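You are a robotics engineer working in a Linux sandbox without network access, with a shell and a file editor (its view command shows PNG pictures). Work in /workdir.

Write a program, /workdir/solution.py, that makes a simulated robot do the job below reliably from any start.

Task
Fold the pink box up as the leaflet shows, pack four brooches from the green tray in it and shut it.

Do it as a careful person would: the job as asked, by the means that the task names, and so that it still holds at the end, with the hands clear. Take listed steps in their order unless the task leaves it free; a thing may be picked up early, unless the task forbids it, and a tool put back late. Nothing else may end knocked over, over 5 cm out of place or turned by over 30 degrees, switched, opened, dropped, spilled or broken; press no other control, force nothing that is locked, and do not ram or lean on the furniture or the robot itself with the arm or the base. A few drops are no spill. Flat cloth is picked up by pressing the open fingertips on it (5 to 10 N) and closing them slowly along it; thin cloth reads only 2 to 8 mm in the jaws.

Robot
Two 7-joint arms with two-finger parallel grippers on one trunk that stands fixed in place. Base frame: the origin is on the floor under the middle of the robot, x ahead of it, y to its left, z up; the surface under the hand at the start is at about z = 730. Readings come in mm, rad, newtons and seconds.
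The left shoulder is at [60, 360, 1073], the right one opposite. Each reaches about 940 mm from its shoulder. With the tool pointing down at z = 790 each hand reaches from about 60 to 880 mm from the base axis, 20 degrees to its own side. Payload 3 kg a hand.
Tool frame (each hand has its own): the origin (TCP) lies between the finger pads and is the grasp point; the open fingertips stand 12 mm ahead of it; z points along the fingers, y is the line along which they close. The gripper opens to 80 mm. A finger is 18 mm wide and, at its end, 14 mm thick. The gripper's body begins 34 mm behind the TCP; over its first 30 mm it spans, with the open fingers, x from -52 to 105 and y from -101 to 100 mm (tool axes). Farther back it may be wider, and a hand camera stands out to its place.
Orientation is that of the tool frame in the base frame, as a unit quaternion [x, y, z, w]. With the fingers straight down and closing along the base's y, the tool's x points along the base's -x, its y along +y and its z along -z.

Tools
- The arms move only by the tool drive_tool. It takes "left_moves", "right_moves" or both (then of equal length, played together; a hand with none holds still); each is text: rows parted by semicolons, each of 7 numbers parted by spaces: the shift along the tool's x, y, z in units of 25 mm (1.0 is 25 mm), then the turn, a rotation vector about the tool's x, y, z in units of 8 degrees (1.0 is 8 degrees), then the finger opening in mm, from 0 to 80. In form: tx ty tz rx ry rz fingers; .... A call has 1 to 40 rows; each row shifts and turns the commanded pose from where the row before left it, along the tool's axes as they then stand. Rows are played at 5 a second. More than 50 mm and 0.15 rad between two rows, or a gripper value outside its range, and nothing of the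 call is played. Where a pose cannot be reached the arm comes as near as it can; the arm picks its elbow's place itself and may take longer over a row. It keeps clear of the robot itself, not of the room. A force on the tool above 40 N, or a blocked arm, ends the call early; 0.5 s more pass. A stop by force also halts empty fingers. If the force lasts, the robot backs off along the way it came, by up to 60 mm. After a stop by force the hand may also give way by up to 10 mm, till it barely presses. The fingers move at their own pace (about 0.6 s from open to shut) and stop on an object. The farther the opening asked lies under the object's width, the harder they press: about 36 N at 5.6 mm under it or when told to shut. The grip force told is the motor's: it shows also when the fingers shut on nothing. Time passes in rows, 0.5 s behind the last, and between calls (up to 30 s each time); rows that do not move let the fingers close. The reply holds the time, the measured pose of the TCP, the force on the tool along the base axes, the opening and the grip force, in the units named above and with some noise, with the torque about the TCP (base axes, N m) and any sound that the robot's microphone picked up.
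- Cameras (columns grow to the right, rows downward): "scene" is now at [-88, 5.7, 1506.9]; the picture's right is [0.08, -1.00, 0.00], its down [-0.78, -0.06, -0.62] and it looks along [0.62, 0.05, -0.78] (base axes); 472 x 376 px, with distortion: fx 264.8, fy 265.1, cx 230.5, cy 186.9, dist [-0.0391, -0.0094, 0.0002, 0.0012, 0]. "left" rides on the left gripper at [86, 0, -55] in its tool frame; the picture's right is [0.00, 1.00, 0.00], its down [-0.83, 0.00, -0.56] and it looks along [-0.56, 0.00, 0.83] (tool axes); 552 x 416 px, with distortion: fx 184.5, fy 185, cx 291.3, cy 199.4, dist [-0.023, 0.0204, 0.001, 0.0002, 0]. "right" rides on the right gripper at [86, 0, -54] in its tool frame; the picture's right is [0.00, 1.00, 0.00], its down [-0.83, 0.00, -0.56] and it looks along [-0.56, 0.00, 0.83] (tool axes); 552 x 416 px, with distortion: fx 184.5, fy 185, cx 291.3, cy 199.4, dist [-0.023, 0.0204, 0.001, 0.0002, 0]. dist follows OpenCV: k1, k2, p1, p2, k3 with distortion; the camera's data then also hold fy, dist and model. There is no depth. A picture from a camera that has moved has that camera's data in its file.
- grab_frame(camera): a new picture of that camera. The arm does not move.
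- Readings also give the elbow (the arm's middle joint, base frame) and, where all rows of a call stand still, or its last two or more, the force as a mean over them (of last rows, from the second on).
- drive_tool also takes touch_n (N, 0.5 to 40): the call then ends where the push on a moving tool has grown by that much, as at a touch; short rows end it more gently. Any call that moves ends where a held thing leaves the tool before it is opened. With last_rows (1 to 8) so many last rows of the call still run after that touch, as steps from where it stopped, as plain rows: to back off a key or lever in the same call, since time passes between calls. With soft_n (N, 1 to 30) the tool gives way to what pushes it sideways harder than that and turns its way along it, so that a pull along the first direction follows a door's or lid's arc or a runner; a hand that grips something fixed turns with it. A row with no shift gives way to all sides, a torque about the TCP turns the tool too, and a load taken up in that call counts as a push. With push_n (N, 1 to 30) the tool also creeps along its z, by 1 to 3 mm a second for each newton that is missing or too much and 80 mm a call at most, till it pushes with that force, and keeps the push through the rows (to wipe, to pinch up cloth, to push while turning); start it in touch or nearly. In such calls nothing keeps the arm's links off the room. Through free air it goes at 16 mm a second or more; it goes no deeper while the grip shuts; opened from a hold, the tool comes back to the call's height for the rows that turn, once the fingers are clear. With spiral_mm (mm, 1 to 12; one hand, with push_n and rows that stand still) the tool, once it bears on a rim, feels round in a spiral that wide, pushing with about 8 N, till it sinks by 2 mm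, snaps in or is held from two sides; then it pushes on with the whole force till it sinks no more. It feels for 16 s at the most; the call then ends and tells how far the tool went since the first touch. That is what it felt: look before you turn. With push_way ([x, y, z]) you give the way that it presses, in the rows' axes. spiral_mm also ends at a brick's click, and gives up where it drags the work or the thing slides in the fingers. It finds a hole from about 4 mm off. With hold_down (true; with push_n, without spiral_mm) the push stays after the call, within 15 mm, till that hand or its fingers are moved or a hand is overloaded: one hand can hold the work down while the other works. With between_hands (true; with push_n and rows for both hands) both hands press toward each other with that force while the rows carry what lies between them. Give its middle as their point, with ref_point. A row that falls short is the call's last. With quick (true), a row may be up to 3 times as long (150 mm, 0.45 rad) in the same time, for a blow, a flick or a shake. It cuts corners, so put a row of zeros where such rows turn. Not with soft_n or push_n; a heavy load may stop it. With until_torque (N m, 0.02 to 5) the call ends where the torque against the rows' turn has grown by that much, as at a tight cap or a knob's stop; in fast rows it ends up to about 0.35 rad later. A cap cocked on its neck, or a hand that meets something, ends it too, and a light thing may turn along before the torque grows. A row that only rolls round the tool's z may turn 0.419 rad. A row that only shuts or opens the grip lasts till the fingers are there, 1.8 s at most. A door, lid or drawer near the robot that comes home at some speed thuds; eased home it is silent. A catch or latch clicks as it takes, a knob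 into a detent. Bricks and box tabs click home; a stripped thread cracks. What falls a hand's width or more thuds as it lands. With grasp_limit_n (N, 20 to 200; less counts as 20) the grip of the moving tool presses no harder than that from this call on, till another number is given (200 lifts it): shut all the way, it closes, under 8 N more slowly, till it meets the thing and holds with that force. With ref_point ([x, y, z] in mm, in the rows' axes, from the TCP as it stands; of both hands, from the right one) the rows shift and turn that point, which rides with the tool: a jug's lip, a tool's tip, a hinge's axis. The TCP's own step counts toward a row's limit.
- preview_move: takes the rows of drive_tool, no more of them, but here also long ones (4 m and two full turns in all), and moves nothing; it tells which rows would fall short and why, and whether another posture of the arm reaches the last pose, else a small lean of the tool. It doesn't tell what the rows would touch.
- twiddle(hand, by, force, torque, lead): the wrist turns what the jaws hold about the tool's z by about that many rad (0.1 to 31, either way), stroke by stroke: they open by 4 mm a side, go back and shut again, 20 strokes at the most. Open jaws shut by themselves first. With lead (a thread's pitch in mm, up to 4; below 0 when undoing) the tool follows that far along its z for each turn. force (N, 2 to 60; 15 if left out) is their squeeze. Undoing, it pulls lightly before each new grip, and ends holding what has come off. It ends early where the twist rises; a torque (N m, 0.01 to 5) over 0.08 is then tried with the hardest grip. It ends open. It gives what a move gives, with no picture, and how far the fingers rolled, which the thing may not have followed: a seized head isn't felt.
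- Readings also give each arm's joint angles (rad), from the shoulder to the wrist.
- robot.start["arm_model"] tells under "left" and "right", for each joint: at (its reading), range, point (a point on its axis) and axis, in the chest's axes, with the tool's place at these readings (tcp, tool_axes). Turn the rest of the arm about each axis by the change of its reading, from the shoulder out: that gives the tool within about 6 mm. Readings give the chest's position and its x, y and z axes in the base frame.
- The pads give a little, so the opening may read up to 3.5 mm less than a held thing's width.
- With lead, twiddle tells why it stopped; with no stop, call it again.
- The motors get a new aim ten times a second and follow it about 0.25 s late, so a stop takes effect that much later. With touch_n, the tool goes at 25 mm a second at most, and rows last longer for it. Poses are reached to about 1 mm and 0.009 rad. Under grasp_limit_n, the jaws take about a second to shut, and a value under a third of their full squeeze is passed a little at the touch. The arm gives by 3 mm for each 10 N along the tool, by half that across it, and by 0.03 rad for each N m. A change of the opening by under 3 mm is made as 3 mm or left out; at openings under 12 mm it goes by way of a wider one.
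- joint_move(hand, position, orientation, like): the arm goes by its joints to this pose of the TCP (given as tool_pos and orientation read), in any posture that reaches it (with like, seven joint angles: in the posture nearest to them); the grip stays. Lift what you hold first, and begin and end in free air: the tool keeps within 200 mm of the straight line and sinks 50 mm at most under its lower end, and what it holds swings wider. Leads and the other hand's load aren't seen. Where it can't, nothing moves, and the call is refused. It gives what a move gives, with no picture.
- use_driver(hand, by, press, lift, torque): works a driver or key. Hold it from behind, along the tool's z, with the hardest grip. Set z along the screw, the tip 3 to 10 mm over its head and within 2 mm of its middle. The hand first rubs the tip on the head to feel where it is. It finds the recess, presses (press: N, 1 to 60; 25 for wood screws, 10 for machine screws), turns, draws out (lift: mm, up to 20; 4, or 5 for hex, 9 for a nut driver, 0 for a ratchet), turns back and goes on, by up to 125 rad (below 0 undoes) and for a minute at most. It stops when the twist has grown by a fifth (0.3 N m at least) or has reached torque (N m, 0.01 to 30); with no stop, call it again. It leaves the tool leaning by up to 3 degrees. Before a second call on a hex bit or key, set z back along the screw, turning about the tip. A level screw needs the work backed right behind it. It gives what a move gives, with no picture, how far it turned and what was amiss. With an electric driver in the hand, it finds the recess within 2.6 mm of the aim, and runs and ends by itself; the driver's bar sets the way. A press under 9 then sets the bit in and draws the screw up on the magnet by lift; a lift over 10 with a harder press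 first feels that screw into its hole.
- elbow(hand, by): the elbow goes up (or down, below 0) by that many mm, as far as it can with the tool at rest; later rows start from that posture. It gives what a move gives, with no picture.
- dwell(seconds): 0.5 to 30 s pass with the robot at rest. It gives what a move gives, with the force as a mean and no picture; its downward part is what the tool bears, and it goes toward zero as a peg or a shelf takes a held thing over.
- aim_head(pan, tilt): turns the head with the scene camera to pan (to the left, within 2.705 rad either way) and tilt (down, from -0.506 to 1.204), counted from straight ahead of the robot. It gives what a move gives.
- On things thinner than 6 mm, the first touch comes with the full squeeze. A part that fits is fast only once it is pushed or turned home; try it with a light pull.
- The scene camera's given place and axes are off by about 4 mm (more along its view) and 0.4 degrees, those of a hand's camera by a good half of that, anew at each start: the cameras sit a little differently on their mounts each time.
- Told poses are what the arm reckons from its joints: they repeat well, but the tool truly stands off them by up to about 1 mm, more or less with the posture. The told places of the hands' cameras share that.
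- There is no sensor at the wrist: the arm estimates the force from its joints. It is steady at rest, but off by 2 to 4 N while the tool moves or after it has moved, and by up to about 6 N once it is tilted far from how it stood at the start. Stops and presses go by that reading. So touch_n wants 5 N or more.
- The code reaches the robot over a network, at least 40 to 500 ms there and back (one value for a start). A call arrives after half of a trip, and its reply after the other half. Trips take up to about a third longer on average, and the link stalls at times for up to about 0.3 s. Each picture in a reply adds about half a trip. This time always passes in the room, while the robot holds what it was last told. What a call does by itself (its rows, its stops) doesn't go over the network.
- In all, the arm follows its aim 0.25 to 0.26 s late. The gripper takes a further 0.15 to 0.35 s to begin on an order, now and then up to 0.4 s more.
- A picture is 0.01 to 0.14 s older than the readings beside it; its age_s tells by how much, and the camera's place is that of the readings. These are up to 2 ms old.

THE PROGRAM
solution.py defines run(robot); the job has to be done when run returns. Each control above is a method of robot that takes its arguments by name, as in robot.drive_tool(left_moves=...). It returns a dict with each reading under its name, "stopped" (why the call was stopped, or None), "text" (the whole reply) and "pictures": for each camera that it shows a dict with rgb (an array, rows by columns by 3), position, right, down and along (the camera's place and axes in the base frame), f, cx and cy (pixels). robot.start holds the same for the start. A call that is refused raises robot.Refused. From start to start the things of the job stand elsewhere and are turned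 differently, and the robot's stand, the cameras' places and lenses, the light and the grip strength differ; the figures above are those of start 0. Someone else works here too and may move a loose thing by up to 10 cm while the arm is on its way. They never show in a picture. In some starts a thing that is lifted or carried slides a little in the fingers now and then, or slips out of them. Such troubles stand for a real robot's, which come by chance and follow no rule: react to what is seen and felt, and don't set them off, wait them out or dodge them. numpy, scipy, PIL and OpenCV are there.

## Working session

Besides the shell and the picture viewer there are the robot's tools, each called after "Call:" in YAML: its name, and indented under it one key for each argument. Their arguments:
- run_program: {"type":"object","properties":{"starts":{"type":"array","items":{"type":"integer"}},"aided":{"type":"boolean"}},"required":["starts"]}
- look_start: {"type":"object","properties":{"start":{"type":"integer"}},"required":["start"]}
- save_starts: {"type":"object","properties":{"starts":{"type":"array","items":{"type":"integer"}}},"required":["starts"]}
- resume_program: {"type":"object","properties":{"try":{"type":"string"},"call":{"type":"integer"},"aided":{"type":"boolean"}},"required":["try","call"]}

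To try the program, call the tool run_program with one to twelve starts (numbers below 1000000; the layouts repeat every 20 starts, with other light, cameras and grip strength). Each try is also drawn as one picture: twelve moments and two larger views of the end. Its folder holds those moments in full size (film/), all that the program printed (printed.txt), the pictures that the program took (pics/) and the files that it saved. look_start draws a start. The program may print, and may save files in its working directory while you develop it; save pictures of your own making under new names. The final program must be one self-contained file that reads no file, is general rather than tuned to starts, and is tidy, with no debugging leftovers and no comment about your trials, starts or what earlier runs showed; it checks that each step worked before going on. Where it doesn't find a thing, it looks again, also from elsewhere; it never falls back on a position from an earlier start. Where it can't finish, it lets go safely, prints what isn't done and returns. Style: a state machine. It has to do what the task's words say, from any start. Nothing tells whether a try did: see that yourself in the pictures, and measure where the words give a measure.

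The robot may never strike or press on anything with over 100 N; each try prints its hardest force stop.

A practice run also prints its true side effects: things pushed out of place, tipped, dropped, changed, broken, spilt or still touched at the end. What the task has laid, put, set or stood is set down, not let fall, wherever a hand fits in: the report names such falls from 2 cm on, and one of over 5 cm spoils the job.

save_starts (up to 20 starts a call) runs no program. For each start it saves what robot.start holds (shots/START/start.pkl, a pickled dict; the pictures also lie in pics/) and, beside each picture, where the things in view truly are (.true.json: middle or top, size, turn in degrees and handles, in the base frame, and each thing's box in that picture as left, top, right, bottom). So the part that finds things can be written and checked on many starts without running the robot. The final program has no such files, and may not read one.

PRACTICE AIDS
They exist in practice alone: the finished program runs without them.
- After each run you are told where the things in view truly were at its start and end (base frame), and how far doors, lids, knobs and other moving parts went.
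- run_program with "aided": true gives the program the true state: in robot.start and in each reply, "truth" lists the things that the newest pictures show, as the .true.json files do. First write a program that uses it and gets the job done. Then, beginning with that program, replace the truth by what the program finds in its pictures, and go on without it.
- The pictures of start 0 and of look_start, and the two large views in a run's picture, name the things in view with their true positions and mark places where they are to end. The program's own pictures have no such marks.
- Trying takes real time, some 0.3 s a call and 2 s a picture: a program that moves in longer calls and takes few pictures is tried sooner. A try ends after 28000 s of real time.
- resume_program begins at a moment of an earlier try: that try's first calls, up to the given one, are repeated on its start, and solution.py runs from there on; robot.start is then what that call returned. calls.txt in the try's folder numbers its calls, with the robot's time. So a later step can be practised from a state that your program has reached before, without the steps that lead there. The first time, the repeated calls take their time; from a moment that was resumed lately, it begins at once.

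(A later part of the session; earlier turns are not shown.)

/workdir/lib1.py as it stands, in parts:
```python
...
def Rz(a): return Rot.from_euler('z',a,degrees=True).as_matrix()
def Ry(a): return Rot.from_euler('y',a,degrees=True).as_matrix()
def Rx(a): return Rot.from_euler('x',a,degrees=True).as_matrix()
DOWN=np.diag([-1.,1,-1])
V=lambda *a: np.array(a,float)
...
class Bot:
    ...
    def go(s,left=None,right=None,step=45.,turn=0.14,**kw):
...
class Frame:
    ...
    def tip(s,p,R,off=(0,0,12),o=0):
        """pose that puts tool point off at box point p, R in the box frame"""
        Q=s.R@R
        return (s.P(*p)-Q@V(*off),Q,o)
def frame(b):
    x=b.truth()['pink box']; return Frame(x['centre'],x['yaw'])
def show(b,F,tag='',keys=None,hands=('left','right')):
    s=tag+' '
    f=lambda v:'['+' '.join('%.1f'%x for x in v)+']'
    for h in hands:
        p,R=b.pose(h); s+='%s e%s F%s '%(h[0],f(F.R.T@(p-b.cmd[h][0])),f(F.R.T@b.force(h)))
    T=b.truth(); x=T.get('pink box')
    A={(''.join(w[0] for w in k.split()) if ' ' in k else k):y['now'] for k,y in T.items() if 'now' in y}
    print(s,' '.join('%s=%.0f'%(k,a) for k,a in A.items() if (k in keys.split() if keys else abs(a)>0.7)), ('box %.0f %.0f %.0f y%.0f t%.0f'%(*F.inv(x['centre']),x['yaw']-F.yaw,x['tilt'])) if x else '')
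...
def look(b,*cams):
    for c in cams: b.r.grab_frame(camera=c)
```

Call:
resume_program:
  try: "runs/011_start17"
  call: 8
  aided: true

```text
start 17: the program ran to its end; ended at 58 s after 23 calls; force stops 0; side effects: brooch box is still touched; picture: runs/012_start17/film.png
truly, at the start (base frame, mm): pink box middle [526.0, 114.0, 731.0], turned -5.0 degrees; brooch middle [626.0, -287.0, 746.0], turned 38.0 degrees; pink box inside top [526.0, 115.0, 733.0], turned -5.0 degrees; brooch middle [676.0, -232.0, 746.0], turned -42.0 degrees; brooch middle [570.0, -237.0, 746.0], turned 78.0 degrees; brooch middle [620.0, -181.0, 746.0], turned -2.0 degrees; green tray middle [623.0, -234.0, 735.0], turned 138.0 degrees; pink box right side middle [631.0, 104.0, 731.0], turned to -0.0 degrees (shut 90.0, open 0.0); box leaflet middle [878.0, 152.0, 863.0], turned -95.0 degrees; pink box right back ear middle [640.0, 199.0, 731.0], turned to 0.0 degrees (shut 90.0, open 0.0); pink box right front ear middle [622.0, 7.0, 731.0], turned to -0.0 degrees (shut 90.0, open 0.0); pink box back wall middle [534.0, 210.0, 731.0], turned to -0.0 degrees (shut 90.0, open 0.0); pink box right lid wing middle [638.0, 294.0, 731.0], turned to 0.0 degrees (shut 90.0, open 0.0); pink box front wall middle [517.0, 18.0, 731.0], turned to -0.0 degrees (shut 90.0, open 0.0); pink box wall top middle [514.0, -10.0, 731.0], turned to -0.0 degrees (shut 90.0, open 0.0); pink box lid middle [543.0, 300.0, 731.0], turned to 0.0 degrees (shut 90.0, open 0.0)
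truly, at the end (base frame, mm): pink box middle [530.0, 114.0, 731.0], turned -4.0 degrees; brooch middle [626.0, -287.0, 746.0], turned 38.0 degrees; pink box inside top [530.0, 116.0, 733.0], turned -4.0 degrees; brooch middle [676.0, -232.0, 746.0], turned -42.0 degrees; brooch middle [570.0, -237.0, 746.0], turned 78.0 degrees; brooch middle [620.0, -181.0, 746.0], turned -2.0 degrees; pink box left front ear middle [421.0, 25.0, 746.0], turned to -0.0 degrees (shut 90.0, open 0.0); pink box back wall middle [538.0, 210.0, 731.0], turned to 0.1 degrees (shut 90.0, open 0.0); pink box left side middle [429.0, 122.0, 746.0], turned to 35.2 degrees (shut 90.0, open 0.0); pink box front wall middle [523.0, 18.0, 732.0], turned to -0.0 degrees (shut 90.0, open 0.0); pink box right back ear middle [643.0, 201.0, 732.0], turned to 0.1 degrees (shut 90.0, open 0.0); pink box right side middle [636.0, 106.0, 732.0], turned to 0.1 degrees (shut 90.0, open 0.0); pink box wall top middle [521.0, -10.0, 732.0], turned to -0.0 degrees (shut 90.0, open 0.0); pink box inner wall middle [518.0, -37.0, 732.0], turned to -0.0 degrees (shut 90.0, open 0.0); pink box lid middle [545.0, 301.0, 732.0], turned to -0.1 degrees (shut 90.0, open 0.0); pink box left back ear middle [437.0, 217.0, 746.0], turned to 0.1 degrees (shut 90.0, open 0.0)
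truly, parts that move: pink box right side turns from 90 (shut) to 0 (open) degrees: -0 at the start, -0 to 0.1 on the way, 0.1 at the end; pink box right back ear turns from 90 (shut) to 0 (open) degrees: 0 at the start, 0 to 0.1 on the way, 0.1 at the end; pink box right front ear turns from 90 (shut) to 0 (open) degrees: -0 at the start, -0 to -0 on the way, -0 at the end; pink box back wall turns from 90 (shut) to 0 (open) degrees: -0 at the start, -0 to 0.1 on the way, 0.1 at the end; pink box right lid wing turns from 90 (shut) to 0 (open) degrees: 0 at the start, 0 to 0 on the way, 0 at the end; pink box front wall turns from 90 (shut) to 0 (open) degrees: -0 at the start, -0 to -0 on the way, -0 at the end; pink box wall top turns from 90 (shut) to 0 (open) degrees: -0 at the start, -0 to -0 on the way, -0 at the end; pink box lid turns from 90 (shut) to 0 (open) degrees: 0 at the start, -0.1 to 0 on the way, -0.1 at the end
75 l e[2.6 -0.7 6.5] F[-0.7 1.3 16.5] r e[-2.6 1.0 3.6] F[-5.9 -1.9 5.7]  ls=70 box 3 0 1 y0 t0
top 90 r e[-1.4 0.7 2.2] F[-4.0 0.1 2.6]  ls=83 box 3 0 1 y0 t0
  rel  ls=40 box 3 0 1 y1 t0
top 105 r e[-1.1 0.2 0.9] F[-0.1 -0.7 -0.5]  ls=39 box 3 0 1 y1 t0
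  rel  ls=35 box 3 0 1 y1 t0
top 120 r e[-1.2 0.1 0.7] F[-0.8 -1.1 -0.4]  ls=35 box 3 0 1 y1 t0
  rel  ls=35 box 3 0 1 y1 t0
top 135 r e[-1.2 0.0 0.6] F[-0.9 -0.4 0.3]  ls=35 box 3 0 1 y1 t0
  rel  ls=35 box 3 0 1 y1 t0
top 150 r e[-1.1 0.4 0.9] F[0.2 -0.7 0.2]  ls=35 box 3 0 1 y1 t0
  rel  ls=35 box 3 0 1 y1 t0
top 165 r e[-0.7 -0.2 0.8] F[-1.0 -1.6 0.9]  ls=35 box 3 0 1 y1 t0
  rel  ls=35 box 3 0 1 y1 t0
```

```bash
cd /workdir; cat lib1.py steps.py > solution.py; cat >> solution.py <<'EOF'
def run(robot):
    b=Bot(robot); F=frame(b); sg=-1
    RH=Rx(-24)@DOWN; offh=(0,14,12); H=(35,58)
    RR=Rx(30)@Rz(-90)@DOWN; off=(-8,-14*sg,11); v=-62
    def Q(u,z): return F.tip((sg*u,v,z),RR,off)
    def P(r,th,dz=0):
        t=np.radians(th)
        return Q(81.5+r*np.cos(t)+1.5*np.sin(t),1.5+r*np.sin(t)-1.5*np.cos(t)+dz)
    b.go(left=[F.tip((*H,20),RH,offh)],right=[P(62,40,20)])
    b.go(left=[F.tip((*H,-5),RH,offh)],right=[Q(140,10)],step=5)
    for top in (90,105,120,135,150,165):
        b.go(right=[Q(140,10),Q(125,12),Q(112,26),Q(95,33)]+[P(36,t) for t in np.arange(80,top+1,5)],step=5); show(b,F,'top %d'%top,hands=['right'])
        b.go(right=[P(36,t) for t in np.arange(top,79,-10)]+[Q(140,35)],step=8); show(b,F,'  rel',hands=[])
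    look(b,'left','right')
EOF
```

```text
(no output)
```

Call:
resume_program:
  try: "runs/011_start17"
  call: 8
  aided: true

```text
start 17: the program ran to its end; ended at 75 s after 16 calls; force stops 0; side effects: brooch box is still touched; picture: runs/013_start17/film.png
truly, at the start (base frame, mm): pink box middle [526.0, 114.0, 731.0], turned -5.0 degrees; brooch middle [626.0, -287.0, 746.0], turned 38.0 degrees; pink box inside top [526.0, 115.0, 733.0], turned -5.0 degrees; brooch middle [676.0, -232.0, 746.0], turned -42.0 degrees; brooch middle [570.0, -237.0, 746.0], turned 78.0 degrees; brooch middle [620.0, -181.0, 746.0], turned -2.0 degrees; green tray middle [623.0, -234.0, 735.0], turned 138.0 degrees; pink box right side middle [631.0, 104.0, 731.0], turned to -0.0 degrees (shut 90.0, open 0.0); box leaflet middle [878.0, 152.0, 863.0], turned -95.0 degrees; pink box right back ear middle [640.0, 199.0, 731.0], turned to 0.0 degrees (shut 90.0, open 0.0); pink box right front ear middle [622.0, 7.0, 731.0], turned to -0.0 degrees (shut 90.0, open 0.0); pink box back wall middle [534.0, 210.0, 731.0], turned to -0.0 degrees (shut 90.0, open 0.0); pink box right lid wing middle [638.0, 294.0, 731.0], turned to 0.0 degrees (shut 90.0, open 0.0); pink box front wall middle [517.0, 18.0, 731.0], turned to -0.0 degrees (shut 90.0, open 0.0); pink box wall top middle [514.0, -10.0, 731.0], turned to -0.0 degrees (shut 90.0, open 0.0); pink box lid middle [543.0, 300.0, 731.0], turned to 0.0 degrees (shut 90.0, open 0.0)
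truly, at the end (base frame, mm): pink box middle [530.0, 114.0, 731.0], turned -4.0 degrees; brooch middle [626.0, -287.0, 746.0], turned 38.0 degrees; pink box inside top [530.0, 115.0, 733.0], turned -4.0 degrees; brooch middle [676.0, -232.0, 746.0], turned -42.0 degrees; brooch middle [570.0, -237.0, 746.0], turned 78.0 degrees; brooch middle [620.0, -181.0, 746.0], turned -2.0 degrees; pink box back wall middle [537.0, 210.0, 731.0], turned to 0.1 degrees (shut 90.0, open 0.0); pink box left front ear middle [433.0, 23.0, 755.0], turned to -7.7 degrees (shut 90.0, open 0.0); pink box right back ear middle [643.0, 201.0, 732.0], turned to 0.1 degrees (shut 90.0, open 0.0); pink box right side middle [636.0, 106.0, 732.0], turned to 0.1 degrees (shut 90.0, open 0.0); pink box left side middle [444.0, 120.0, 756.0], turned to 78.1 degrees (shut 90.0, open 0.0); pink box left back ear middle [448.0, 215.0, 755.0], turned to -7.6 degrees (shut 90.0, open 0.0); pink box lid middle [544.0, 300.0, 732.0], turned to -0.1 degrees (shut 90.0, open 0.0); pink box front wall middle [523.0, 18.0, 732.0], turned to 0.0 degrees (shut 90.0, open 0.0); pink box right front ear middle [629.0, 8.0, 732.0], turned to -0.0 degrees (shut 90.0, open 0.0); pink box wall top middle [521.0, -10.0, 732.0], turned to -0.0 degrees (shut 90.0, open 0.0)
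truly, parts that move: pink box right side turns from 90 (shut) to 0 (open) degrees: -0 at the start, -0 to 0.1 on the way, 0.1 at the end; pink box right back ear turns from 90 (shut) to 0 (open) degrees: 0 at the start, 0 to 0.1 on the way, 0.1 at the end; pink box right front ear turns from 90 (shut) to 0 (open) degrees: -0 at the start, -0 to -0 on the way, -0 at the end; pink box back wall turns from 90 (shut) to 0 (open) degrees: -0 at the start, -0 to 0.1 on the way, 0.1 at the end; pink box right lid wing turns from 90 (shut) to 0 (open) degrees: 0 at the start, 0 to 0 on the way, 0 at the end; pink box front wall turns from 90 (shut) to 0 (open) degrees: -0 at the start, -0 to -0 on the way, 0 at the end; pink box wall top turns from 90 (shut) to 0 (open) degrees: -0 at the start, -0 to -0 on the way, -0 at the end; pink box lid turns from 90 (shut) to 0 (open) degrees: 0 at the start, -0.1 to 0 on the way, -0.1 at the end
top 90 r e[-1.1 0.3 0.7] F[-3.1 -2.2 1.6]  ls=84 box 2 0 1 y0 t0
  rel  ls=41 box 3 0 1 y0 t0
top 105 r e[-2.1 0.8 0.8] F[-3.4 -1.8 0.8]  ls=95 box 3 0 1 y0 t0
  rel  ls=47 box 3 0 1 y1 t0
top 120 r e[-1.3 0.8 1.3] F[-2.9 -0.4 4.7]  ls=111 box 3 0 1 y1 t0
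  rel  ls=55 box 3 0 1 y1 t0
top 135 r e[-1.5 0.4 1.5] F[-1.2 -0.4 4.9]  ls=126 box 3 0 1 y1 t0
  rel  ls=64 box 3 0 1 y1 t0
top 150 r e[-2.8 1.1 2.7] F[-5.1 -3.0 9.1]  lfe=-4 ls=137 lbe=-4 box 3 0 1 y1 t0
  rel  ls=71 box 3 0 1 y1 t0
top 165 r e[-3.8 1.5 6.4] F[-6.7 -3.2 18.1]  lfe=-18 ls=144 lbe=-18 box 3 0 1 y1 t0
  rel  lfe=-8 ls=78 lbe=-8 box 3 0 1 y1 t0
```

```bash
cd /workdir; cat > steps.py <<'EOF'
HAND={1:'left',-1:'right'}
def across(e,t): return Rx(-e*t)@Rz(-90*e)@DOWN
def along(e,t): return Rx(-e*t)@DOWN
def both(b,e,mine,other,**kw): return b.go(**{HAND[e]:mine,HAND[-e]:other},**kw)
def one(b,e,w,**kw): return b.go(**{HAND[e]:w},**kw)
def side(b,F,sg,top=142):
    e=sg
    RH=along(-e,22); offh=(0,-e*14,12); H=(-sg*30,-e*32)
    RR=across(e,24); off=(8,-14*sg*e,11)
    def Q(u,z,v): return F.tip((sg*u,e*v,z),RR,off)
    def P(r,th,v=35,dz=0):
        t=np.radians(th)
        return Q(81.5+r*np.cos(t)+np.sin(t),1.5+r*np.sin(t)-np.cos(t)+dz,v)
    both(b,e,[F.tip((sg*100,e*170,130),RR,off)],[F.tip((H[0],-e*170,130),RH,offh)])
    both(b,e,[P(58,0,dz=80)],[F.tip((*H,80),RH,offh)])
    both(b,e,[P(58,0,dz=10)],[F.tip((*H,10),RH,offh)])
    both(b,e,[P(52,0)],[F.tip((*H,-7),RH,offh)],step=3)
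    one(b,e,[P(45,0)],step=2); show(b,F,'pre')
    one(b,e,[P(45,t) for t in np.arange(3,61,3)]); show(b,F,'60',hands=[HAND[e]])
    one(b,e,[Q(135,38,35),Q(138,10,62),Q(125,10,62),Q(112,24,62),Q(95,33,62)]+[P(37,t,62) for t in np.arange(80,top+1,5)]+[P(37,top,62)],step=6); show(b,F,'top',hands=[HAND[e]])
    one(b,e,[P(37,t,62) for t in np.arange(top,79,-10)]+[Q(120,35,62)],step=8); show(b,F,'  rel',hands=[])
    both(b,e,[Q(120,80,62),Q(120,110,150)],[F.tip((*H,80),RH,offh),F.tip((H[0],-e*150,110),RH,offh)])
def ear(b,F,sg,e):
    RH=across(-e,20); RR=across(e,20)
    def Hd(u,z,o,v=40): return F.tip((sg*u,-e*v,z),RH,(0,0,0),o)
    def Q(u,v,z,o): # middle of the inner fingertip
        return F.tip((sg*u,e*v,z),RR,(0,-sg*e*(o/2+7),12),o)
    def P(a,r,o,z=16):
        t=np.radians(a); return Q(81.5-r*np.sin(t),68+r*np.cos(t),z,o)
    both(b,e,[Q(118,110,90,14)],[Hd(88,90,40)])
    both(b,e,[Q(118,110,16,14)],[Hd(88,34,40)],step=20)
    one(b,-e,[Hd(86,34,12),Hd(84,34,0),Hd(82,34,0),Hd(82,34,0)]); show(b,F,'held')
    one(b,e,[P(a,40,np.interp(a,[-20,20,90],[14,20,56])) for a in np.arange(-30,131,10)]); show(b,F,'130')
    one(b,e,[F.tip((sg*82,e*33,27),RR,(0,0,0),o) for o in (46,36,26,16,12,0,0,0)]); show(b,F,'shut'); print(b.last[HAND[e]+'_opening'])
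    one(b,e,[F.tip((sg*82,e*33,27),RR,(0,0,0),o) for o in (30,30,30)]+[F.tip((sg*82,e*33,90),RR,(0,0,0),30)],step=15); show(b,F,'rel',hands=[])
    one(b,-e,[Hd(84,34,30)]*3+[Hd(86,90,30)],step=15); show(b,F,'rel',hands=[])
EOF
cat lib1.py steps.py > solution.py; cat >> solution.py <<'EOF'
def run(robot):
    b=Bot(robot); F=frame(b)
    side(b,F,-1)
    F=frame(b)
    side(b,F,1)
    F=frame(b)
    b.go(left=[F.tip((80,170,120),across(1,20))],right=[F.tip((80,-170,120),across(-1,20))])
    ear(b,F,1,-1)
    ear(b,F,1,1)
    look(b,'left','right')
EOF
```

```text
(no output)
```

Call:
run_program:
  starts: [17]
  aided: true

```text
start 17: the program ran to its end; ended at 89 s after 35 calls; force stops 0; side effects: none; picture: runs/014_start17/film.png
truly, at the start (base frame, mm): pink box middle [526.0, 114.0, 731.0], turned -5.0 degrees; brooch middle [626.0, -287.0, 746.0], turned 38.0 degrees; pink box inside top [526.0, 115.0, 733.0], turned -5.0 degrees; brooch middle [676.0, -232.0, 746.0], turned -42.0 degrees; brooch middle [570.0, -237.0, 746.0], turned 78.0 degrees; brooch middle [620.0, -181.0, 746.0], turned -2.0 degrees; green tray middle [623.0, -234.0, 735.0], turned 138.0 degrees; pink box right side middle [631.0, 104.0, 731.0], turned to -0.0 degrees (shut 90.0, open 0.0); box leaflet middle [878.0, 152.0, 863.0], turned -95.0 degrees; pink box right back ear middle [640.0, 199.0, 731.0], turned to 0.0 degrees (shut 90.0, open 0.0); pink box right front ear middle [622.0, 7.0, 731.0], turned to -0.0 degrees (shut 90.0, open 0.0); pink box back wall middle [534.0, 210.0, 731.0], turned to -0.0 degrees (shut 90.0, open 0.0); pink box right lid wing middle [638.0, 294.0, 731.0], turned to 0.0 degrees (shut 90.0, open 0.0); pink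 box front wall middle [517.0, 18.0, 731.0], turned to -0.0 degrees (shut 90.0, open 0.0); pink box wall top middle [514.0, -10.0, 731.0], turned to -0.0 degrees (shut 90.0, open 0.0); pink box lid middle [543.0, 300.0, 731.0], turned to 0.0 degrees (shut 90.0, open 0.0)
truly, at the end (base frame, mm): pink box middle [529.0, 115.0, 732.0], turned -5.0 degrees; brooch middle [626.0, -287.0, 746.0], turned 38.0 degrees; pink box inside top [529.0, 117.0, 733.0], turned -5.0 degrees; brooch middle [676.0, -232.0, 746.0], turned -42.0 degrees; brooch middle [570.0, -237.0, 746.0], turned 78.0 degrees; brooch middle [620.0, -181.0, 746.0], turned -2.0 degrees; pink box right front ear middle [585.0, 44.0, 765.0], turned to 95.1 degrees (shut 90.0, open 0.0); pink box right back ear middle [598.0, 175.0, 764.0], turned to 93.6 degrees (shut 90.0, open 0.0); pink box right side middle [618.0, 107.0, 755.0], turned to 69.9 degrees (shut 90.0, open 0.0); pink box front wall middle [520.0, 19.0, 732.0], turned to 0.3 degrees (shut 90.0, open 0.0); pink box back wall middle [537.0, 211.0, 732.0], turned to -0.0 degrees (shut 90.0, open 0.0); pink box wall top middle [517.0, -9.0, 732.0], turned to -0.0 degrees (shut 90.0, open 0.0); pink box inner wall middle [515.0, -36.0, 732.0], turned to -0.0 degrees (shut 90.0, open 0.0); pink box right lid wing middle [641.0, 296.0, 732.0], turned to 0.1 degrees (shut 90.0, open 0.0); pink box left side middle [439.0, 123.0, 754.0], turned to 68.7 degrees (shut 90.0, open 0.0); pink box left back ear middle [447.0, 218.0, 754.0], turned to -1.1 degrees (shut 90.0, open 0.0)
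truly, parts that move: pink box right side turns from 90 (shut) to 0 (open) degrees: -0 at the start, -0 to 134.9 on the way, 69.9 at the end; pink box right back ear turns from 90 (shut) to 0 (open) degrees: 0 at the start, -1.4 to 172.1 on the way, 93.6 at the end; pink box right front ear turns from 90 (shut) to 0 (open) degrees: -0 at the start, -1.4 to 172.1 on the way, 95.1 at the end; pink box back wall turns from 90 (shut) to 0 (open) degrees: -0 at the start, -0.1 to 0.1 on the way, -0 at the end; pink box right lid wing turns from 90 (shut) to 0 (open) degrees: 0 at the start, 0 to 0.1 on the way, 0.1 at the end; pink box front wall turns from 90 (shut) to 0 (open) degrees: -0 at the start, -0.1 to 0.3 on the way, 0.3 at the end; pink box wall top turns from 90 (shut) to 0 (open) degrees: -0 at the start, -0 to -0 on the way, -0 at the end; pink box lid turns from 90 (shut) to 0 (open) degrees: 0 at the start, -0.1 to 0.1 on the way, -0 at the end
pre l e[2.5 -0.4 8.0] F[-2.4 1.8 19.1] r e[-1.5 -0.6 -0.0] F[-5.7 -1.3 0.8]   box 2 0 1 y0 t0
60 r e[-1.7 -0.7 0.9] F[-6.0 -3.9 1.9]  ls=54 box 3 0 1 y0 t0
top r e[0.6 -0.2 3.3] F[-2.7 -2.7 6.4]  lfe=-2 ls=136 lbe=-2 box 3 0 1 y0 t0
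  rel  lfe=-1 ls=70 lbe=-1 box 3 0 1 y0 t0
pre l e[3.0 0.5 1.3] F[7.7 -1.4 1.2] r e[0.5 -0.3 7.9] F[-4.9 -3.4 16.1]  ls=69 lfe=-1 lbe=-1 box 0 0 1 y0 t0
60 l e[2.4 1.2 2.3] F[5.8 3.0 2.6]  rs=56 ls=69 lfe=-1 lbe=-1 box -0 1 1 y0 t0
top l e[2.1 -0.1 4.0] F[1.1 1.5 8.0]  rbe=-1 rs=135 ls=69 lfe=-1 rfe=-1 lbe=-1 box -0 1 1 y0 t0
  rel  rbe=-1 ls=69 rs=69 lfe=-1 lbe=-1 rfe=-1 box -0 1 1 y0 t0
held l e[0.3 -0.6 0.9] F[1.3 1.5 0.8] r e[0.8 -0.8 0.2] F[-0.8 -1.0 -1.2]  rs=90 rfe=-1 rbe=-1 ls=69 box 1 0 2 y0 t0
130 l e[0.5 -0.5 1.0] F[0.2 2.0 -0.2] r e[0.2 -0.4 -0.5] F[-0.4 -1.3 -0.6]  rfe=146 rs=90 rbe=-1 ls=69 box 1 0 2 y0 t0
shut l e[1.8 -0.0 1.0] F[3.9 2.9 0.4] r e[-0.9 0.1 -0.1] F[-3.5 -2.3 0.8]  rfe=172 rs=90 rbe=-1 ls=69 box 3 0 2 y0 t0
8.7
rel  rs=90 rbe=-1 rfe=96 ls=69 box 1 0 2 y0 t0
rel  rfe=96 rs=70 rbe=-1 ls=69 box 1 1 2 y0 t0
held l e[0.8 -0.5 0.7] F[0.5 -0.1 0.4] r e[1.1 -0.8 0.9] F[1.3 -1.2 2.6]  rfe=95 rs=90 rbe=-1 ls=69 box 2 1 2 y0 t0
130 l e[0.7 -0.1 0.5] F[-2.0 3.2 -0.5] r e[0.7 -0.9 0.9] F[0.2 -3.3 3.8]  rbe=147 rfe=95 rs=90 ls=69 box 1 0 1 y0 t0
shut l e[-0.1 -0.6 0.6] F[-2.7 1.8 0.3] r e[1.9 -0.8 0.7] F[3.1 -1.9 2.6]  rbe=172 rs=90 rfe=95 ls=69 box 3 1 1 y0 t0
8.7
rel  rfe=95 rs=90 rbe=94 ls=69 lfe=-1 box 1 1 1 y0 t0
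rel  rfe=95 rbe=94 rs=70 ls=69 lbe=-1 box 1 1 2 y0 t0
```

```bash
cd /workdir; cat >> steps.py <<'EOF'
def front(b,F,sg=1):
    RH=across(1,22)
    def Hd(u,z,o,v=45): return F.tip((sg*u,v,z),RH,(0,0,0),o)
    def Q(v,z,lean,tilt,o=0,u=0,corner=14):
        return F.tip((u,v,z),Rx(tilt)@Ry(lean)@DOWN,(-8*min(1,lean/10),o/2+corner,11.5),o)
    def P(r,th,lean,tilt,o=0):
        t=np.radians(th); return Q(-71.5-r*np.cos(t)-np.sin(t),1.5+r*np.sin(t)-np.cos(t),lean,tilt,o)
    b.go(left=[Hd(88,100,40,100)],right=[Q(-190,120,24,0)])
    b.go(left=[Hd(88,90,40),Hd(88,34,40)],right=[Q(-185,10,24,0)],step=20)
    b.go(left=[Hd(86,34,12),Hd(84,34,0),Hd(82,34,0),Hd(82,34,0)]); show(b,F,'held')
    b.go(right=[P(108,0,24,0)],step=3)
    b.go(right=[P(99.5,0,24,0)],step=2); show(b,F,'pre')
    b.go(right=[P(99.5,t,24,0) for t in np.arange(2,21,2)]); show(b,F,'20')
    b.go(right=[P(np.interp(t,[45,75],[99.5,88]),t,np.interp(t,[40,80],[24,0]),np.interp(t,[20,50],[0,25])) for t in np.arange(23,90,3)]); show(b,F,'90')
def roll(b,F):
    def S(psi,r=30):
        tilt=np.interp(psi,[-60,-10,90],[0,22,25]); t=np.radians(tilt); a=np.radians(psi)
        k=np.radians(np.interp(psi,[0,90],[0,90]))
        hinge=V(-71.5+7*np.cos(k),50.5+7*np.sin(k))
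        d=V(np.cos(a),np.sin(a)); n=V(-np.sin(a),np.cos(a)); y=V(np.cos(t),np.sin(t))
        mid=hinge+d*r+n*(1.5+7*abs(y@n))
        pad=mid-7*y
        o=float(np.clip((pad[0]+73.5)/np.cos(t),40 if psi>10 else 0,80)) if psi<70 else 20
        return F.tip((0,pad[0],pad[1]),Rx(tilt)@DOWN,(0,o/2,12),o)
    for a0,a1 in ((90,60),(60,30),(30,0),(0,-30),(-30,-60),(-60,-80)):
        b.go(right=[S(p,33) for p in np.arange(a0-5,a1-1,-5)]); show(b,F,'psi %d o %.0f'%(a1,b.last['right_opening']))
    b.go(right=[F.tip((0,-68,14),DOWN,(0,0,12),o) for o in (14,14,14,0,0,0)]); show(b,F,'shut o %.1f'%b.last['right_opening'])
    b.go(right=[F.tip((0,-68,14),DOWN,(0,0,12),o) for o in (40,40,40)]); show(b,F,'open')
EOF
cat lib1.py steps.py > solution.py; cat >> solution.py <<'EOF'
def run(robot):
    b=Bot(robot); F=frame(b)
    b.go(left=[F.tip((80,100,120),across(1,20),o=30),F.tip((-80,100,120),across(1,20),o=30)],right=[F.tip((80,-100,120),across(-1,20),o=30),F.tip((-80,-100,120),across(-1,20),o=30)])
    ear(b,F,-1,-1)
    ear(b,F,-1,1)
    F=frame(b)
    b.go(left=[F.tip((-80,100,120),across(1,20),o=30)],right=[F.tip((-80,-190,120),across(-1,20),o=30)])
    front(b,F)
    roll(b,F)
    look(b,'left','right')
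EOF
```

```text
(no output)
```

Call:
resume_program:
  try: "runs/014_start17"
  call: 35
  aided: true

```text
start 17: the program ran to its end; ended at 158 s after 33 calls; force stops 0; side effects: brooch box inner is still touched; brooch box right side is still touched; picture: runs/015_start17/film.png
truly, at the start (base frame, mm): pink box middle [526.0, 114.0, 731.0], turned -5.0 degrees; brooch middle [626.0, -287.0, 746.0], turned 38.0 degrees; pink box inside top [526.0, 115.0, 733.0], turned -5.0 degrees; brooch middle [676.0, -232.0, 746.0], turned -42.0 degrees; brooch middle [570.0, -237.0, 746.0], turned 78.0 degrees; brooch middle [620.0, -181.0, 746.0], turned -2.0 degrees; green tray middle [623.0, -234.0, 735.0], turned 138.0 degrees; pink box right side middle [631.0, 104.0, 731.0], turned to -0.0 degrees (shut 90.0, open 0.0); box leaflet middle [878.0, 152.0, 863.0], turned -95.0 degrees; pink box right back ear middle [640.0, 199.0, 731.0], turned to 0.0 degrees (shut 90.0, open 0.0); pink box right front ear middle [622.0, 7.0, 731.0], turned to -0.0 degrees (shut 90.0, open 0.0); pink box back wall middle [534.0, 210.0, 731.0], turned to -0.0 degrees (shut 90.0, open 0.0); pink box right lid wing middle [638.0, 294.0, 731.0], turned to 0.0 degrees (shut 90.0, open 0.0); pink box front wall middle [517.0, 18.0, 731.0], turned to -0.0 degrees (shut 90.0, open 0.0); pink box wall top middle [514.0, -10.0, 731.0], turned to -0.0 degrees (shut 90.0, open 0.0); pink box lid middle [543.0, 300.0, 731.0], turned to 0.0 degrees (shut 90.0, open 0.0)
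truly, at the end (base frame, mm): pink box middle [530.0, 113.0, 731.0], turned -5.0 degrees; brooch middle [626.0, -287.0, 746.0], turned 38.0 degrees; pink box inside top [531.0, 115.0, 733.0], turned -5.0 degrees; brooch middle [570.0, -237.0, 746.0], turned 78.0 degrees; brooch middle [620.0, -181.0, 746.0], turned -2.0 degrees; pink box inner wall middle [523.0, 23.0, 741.0], turned to 7.3 degrees (shut 90.0, open 0.0); pink box right back ear middle [590.0, 177.0, 756.0], turned to 88.4 degrees (shut 90.0, open 0.0); pink box front wall middle [522.0, 17.0, 732.0], turned to 2.2 degrees (shut 90.0, open 0.0); pink box right side middle [612.0, 106.0, 756.0], turned to 89.5 degrees (shut 90.0, open 0.0); pink box right front ear middle [579.0, 49.0, 756.0], turned to 106.4 degrees (shut 90.0, open 0.0); pink box wall top middle [520.0, -3.0, 735.0], turned to 157.8 degrees (shut 90.0, open 0.0); pink box left front ear middle [462.0, 56.0, 765.0], turned to 100.6 degrees (shut 90.0, open 0.0); pink box back wall middle [539.0, 209.0, 732.0], turned to 0.0 degrees (shut 90.0, open 0.0); pink box left side middle [441.0, 121.0, 755.0], turned to 69.3 degrees (shut 90.0, open 0.0); pink box left back ear middle [472.0, 184.0, 764.0], turned to 95.7 degrees (shut 90.0, open 0.0); pink box right lid wing middle [642.0, 295.0, 732.0], turned to 0.2 degrees (shut 90.0, open 0.0)
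truly, parts that move: pink box right side turns from 90 (shut) to 0 (open) degrees: -0 at the start, -0 to 134.9 on the way, 89.5 at the end; pink box right back ear turns from 90 (shut) to 0 (open) degrees: 0 at the start, -1.4 to 172.1 on the way, 88.4 at the end; pink box right front ear turns from 90 (shut) to 0 (open) degrees: -0 at the start, -1.4 to 172.1 on the way, 106.4 at the end; pink box back wall turns from 90 (shut) to 0 (open) degrees: -0 at the start, -0.1 to 0.1 on the way, 0 at the end; pink box right lid wing turns from 90 (shut) to 0 (open) degrees: 0 at the start, 0 to 0.2 on the way, 0.2 at the end; pink box front wall turns from 90 (shut) to 0 (open) degrees: -0 at the start, -0.1 to 34.6 on the way, 2.2 at the end; pink box wall top turns from 90 (shut) to 0 (open) degrees: -0 at the start, -0 to 157.8 on the way, 157.8 at the end; pink box lid turns from 90 (shut) to 0 (open) degrees: 0 at the start, -0.1 to 0.1 on the way, 0 at the end
t0
shut l e[-0.7 -0.5 0.7] F[-1.7 2.6 0.4] r e[1.8 0.8 -1.1] F[3.7 -2.1 -0.1]  lfe=172 ls=91 lbe=-1 rfe=95 rbe=93 box -1 -0 2 y0 t0
8.7
rel  ls=90 lbe=-1 lfe=94 rbe=93 rfe=95 box 0 0 2 y0 t0
rel  lfe=94 ls=70 lbe=-1 rfe=95 rbe=93 box 1 0 2 y0 t0
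held l e[-0.8 0.2 0.5] F[-0.7 2.3 1.3] r e[0.1 1.3 -0.5] F[-0.7 -0.1 2.5]  ls=90 lfe=94 lbe=-1 rfe=95 box 0 0 2 y0 t0
130 l e[0.1 0.2 0.1] F[0.6 3.6 -0.6] r e[0.4 1.0 -0.5] F[-0.9 -0.2 4.2]  lbe=148 ls=90 lfe=94 rfe=95 rbe=93 box 1 -1 2 y0 t0
shut l e[1.6 0.1 0.8] F[3.2 -0.1 0.3] r e[-1.1 1.6 -0.5] F[-3.4 -0.6 4.4]  lbe=172 ls=90 lfe=94 rfe=95 rbe=93 box -2 1 2 y1 t0
8.7
rel  ls=90 lfe=94 lbe=96 rfe=95 rbe=93 rs=69 box 1 -1 1 y0 t0
rel  lfe=94 lbe=96 ls=70 rfe=95 rbe=93 box 2 -1 2 y0 t0
held l e[-0.2 0.7 0.3] F[2.6 0.8 1.4] r e[0.5 0.6 -1.8] F[1.4 0.3 1.0]  rbe=88 rs=90 rfe=95 lfe=93 lbe=96 box 0 0 1 y0 t0
pre l e[-0.3 1.4 0.2] F[3.1 2.8 1.2] r e[1.0 -1.5 0.5] F[0.3 -8.7 8.7]  rbe=88 rs=90 rfe=95 lfe=93 lbe=96 box -0 1 1 y0 t0
20 l e[0.2 2.4 0.4] F[2.3 5.2 2.1] r e[-0.3 -0.0 -2.5] F[0.8 -4.0 0.3]  rbe=88 iw=7 rs=90 wt=8 fw=11 rfe=95 lfe=93 lbe=96 box -0 2 1 y0 t0
90 l e[-0.1 1.6 0.0] F[2.3 4.1 1.6] r e[0.9 -0.3 -0.9] F[-1.5 -3.1 0.0]  iw=11 rbe=88 rs=90 wt=68 fw=35 rfe=95 lfe=93 ls=70 lbe=96 box -0 1 1 y0 t0
psi 60 o 40 l e[-0.2 1.3 0.0] F[2.4 2.9 1.9] r e[0.5 -0.5 0.0] F[-0.3 -1.6 2.2]  rbe=88 rs=90 iw=10 wt=81 fw=14 rfe=95 lfe=93 ls=70 lbe=96 box 0 0 1 y0 t0
psi 30 o 40 l e[-0.3 1.1 0.0] F[2.1 3.2 2.0] r e[0.5 0.6 -0.1] F[-0.6 -1.3 2.8]  rbe=88 rs=90 iw=10 rfe=95 fw=8 lfe=93 wt=112 ls=70 lbe=96 box 0 0 1 y0 t0
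psi 0 o 39 l e[-0.3 0.4 0.0] F[2.1 0.9 2.3] r e[0.4 0.4 -0.1] F[-1.1 0.5 2.7]  rbe=88 rs=90 iw=9 rfe=95 fw=4 lfe=93 wt=135 ls=70 lbe=96 box 0 0 1 y0 t0
psi -30 o 36 l e[-0.4 0.6 0.0] F[2.0 0.4 2.7] r e[0.6 0.3 -0.3] F[-0.3 -1.3 2.0]  rbe=88 iw=7 rs=90 fw=9 rfe=98 lfe=96 wt=143 ls=70 lbe=96 box 0 0 1 y0 t0
psi -60 o 25 l e[-0.3 0.7 0.0] F[1.7 1.5 3.0] r e[0.9 0.8 1.3] F[1.2 -1.5 2.8]  iw=7 rbe=88 rs=90 fw=10 rfe=105 wt=147 lfe=99 ls=69 lbe=96 box 0 0 1 y0 t0
psi -80 o 16 l e[-0.3 0.9 0.0] F[1.9 2.0 2.3] r e[1.0 1.8 1.0] F[1.2 0.4 2.6]  iw=7 rbe=88 fw=7 rs=90 rfe=111 wt=154 lfe=101 ls=69 lbe=96 box 0 0 1 y0 t0
shut o 0.0 l e[-0.2 0.9 0.0] F[1.7 2.9 3.1] r e[1.1 0.7 0.8] F[1.1 -1.9 3.9]  iw=11 fw=10 rbe=88 rs=90 wt=157 rfe=122 lfe=111 ls=69 lbe=96 box 0 0 1 y0 t0
open l e[-0.5 0.1 0.0] F[-0.2 0.4 1.7] r e[1.0 1.7 0.4] F[0.9 0.5 3.0]  iw=7 rbe=88 fw=2 rs=90 rfe=106 wt=158 lfe=101 ls=69 lbe=96 box -1 -1 1 y0 t0
```

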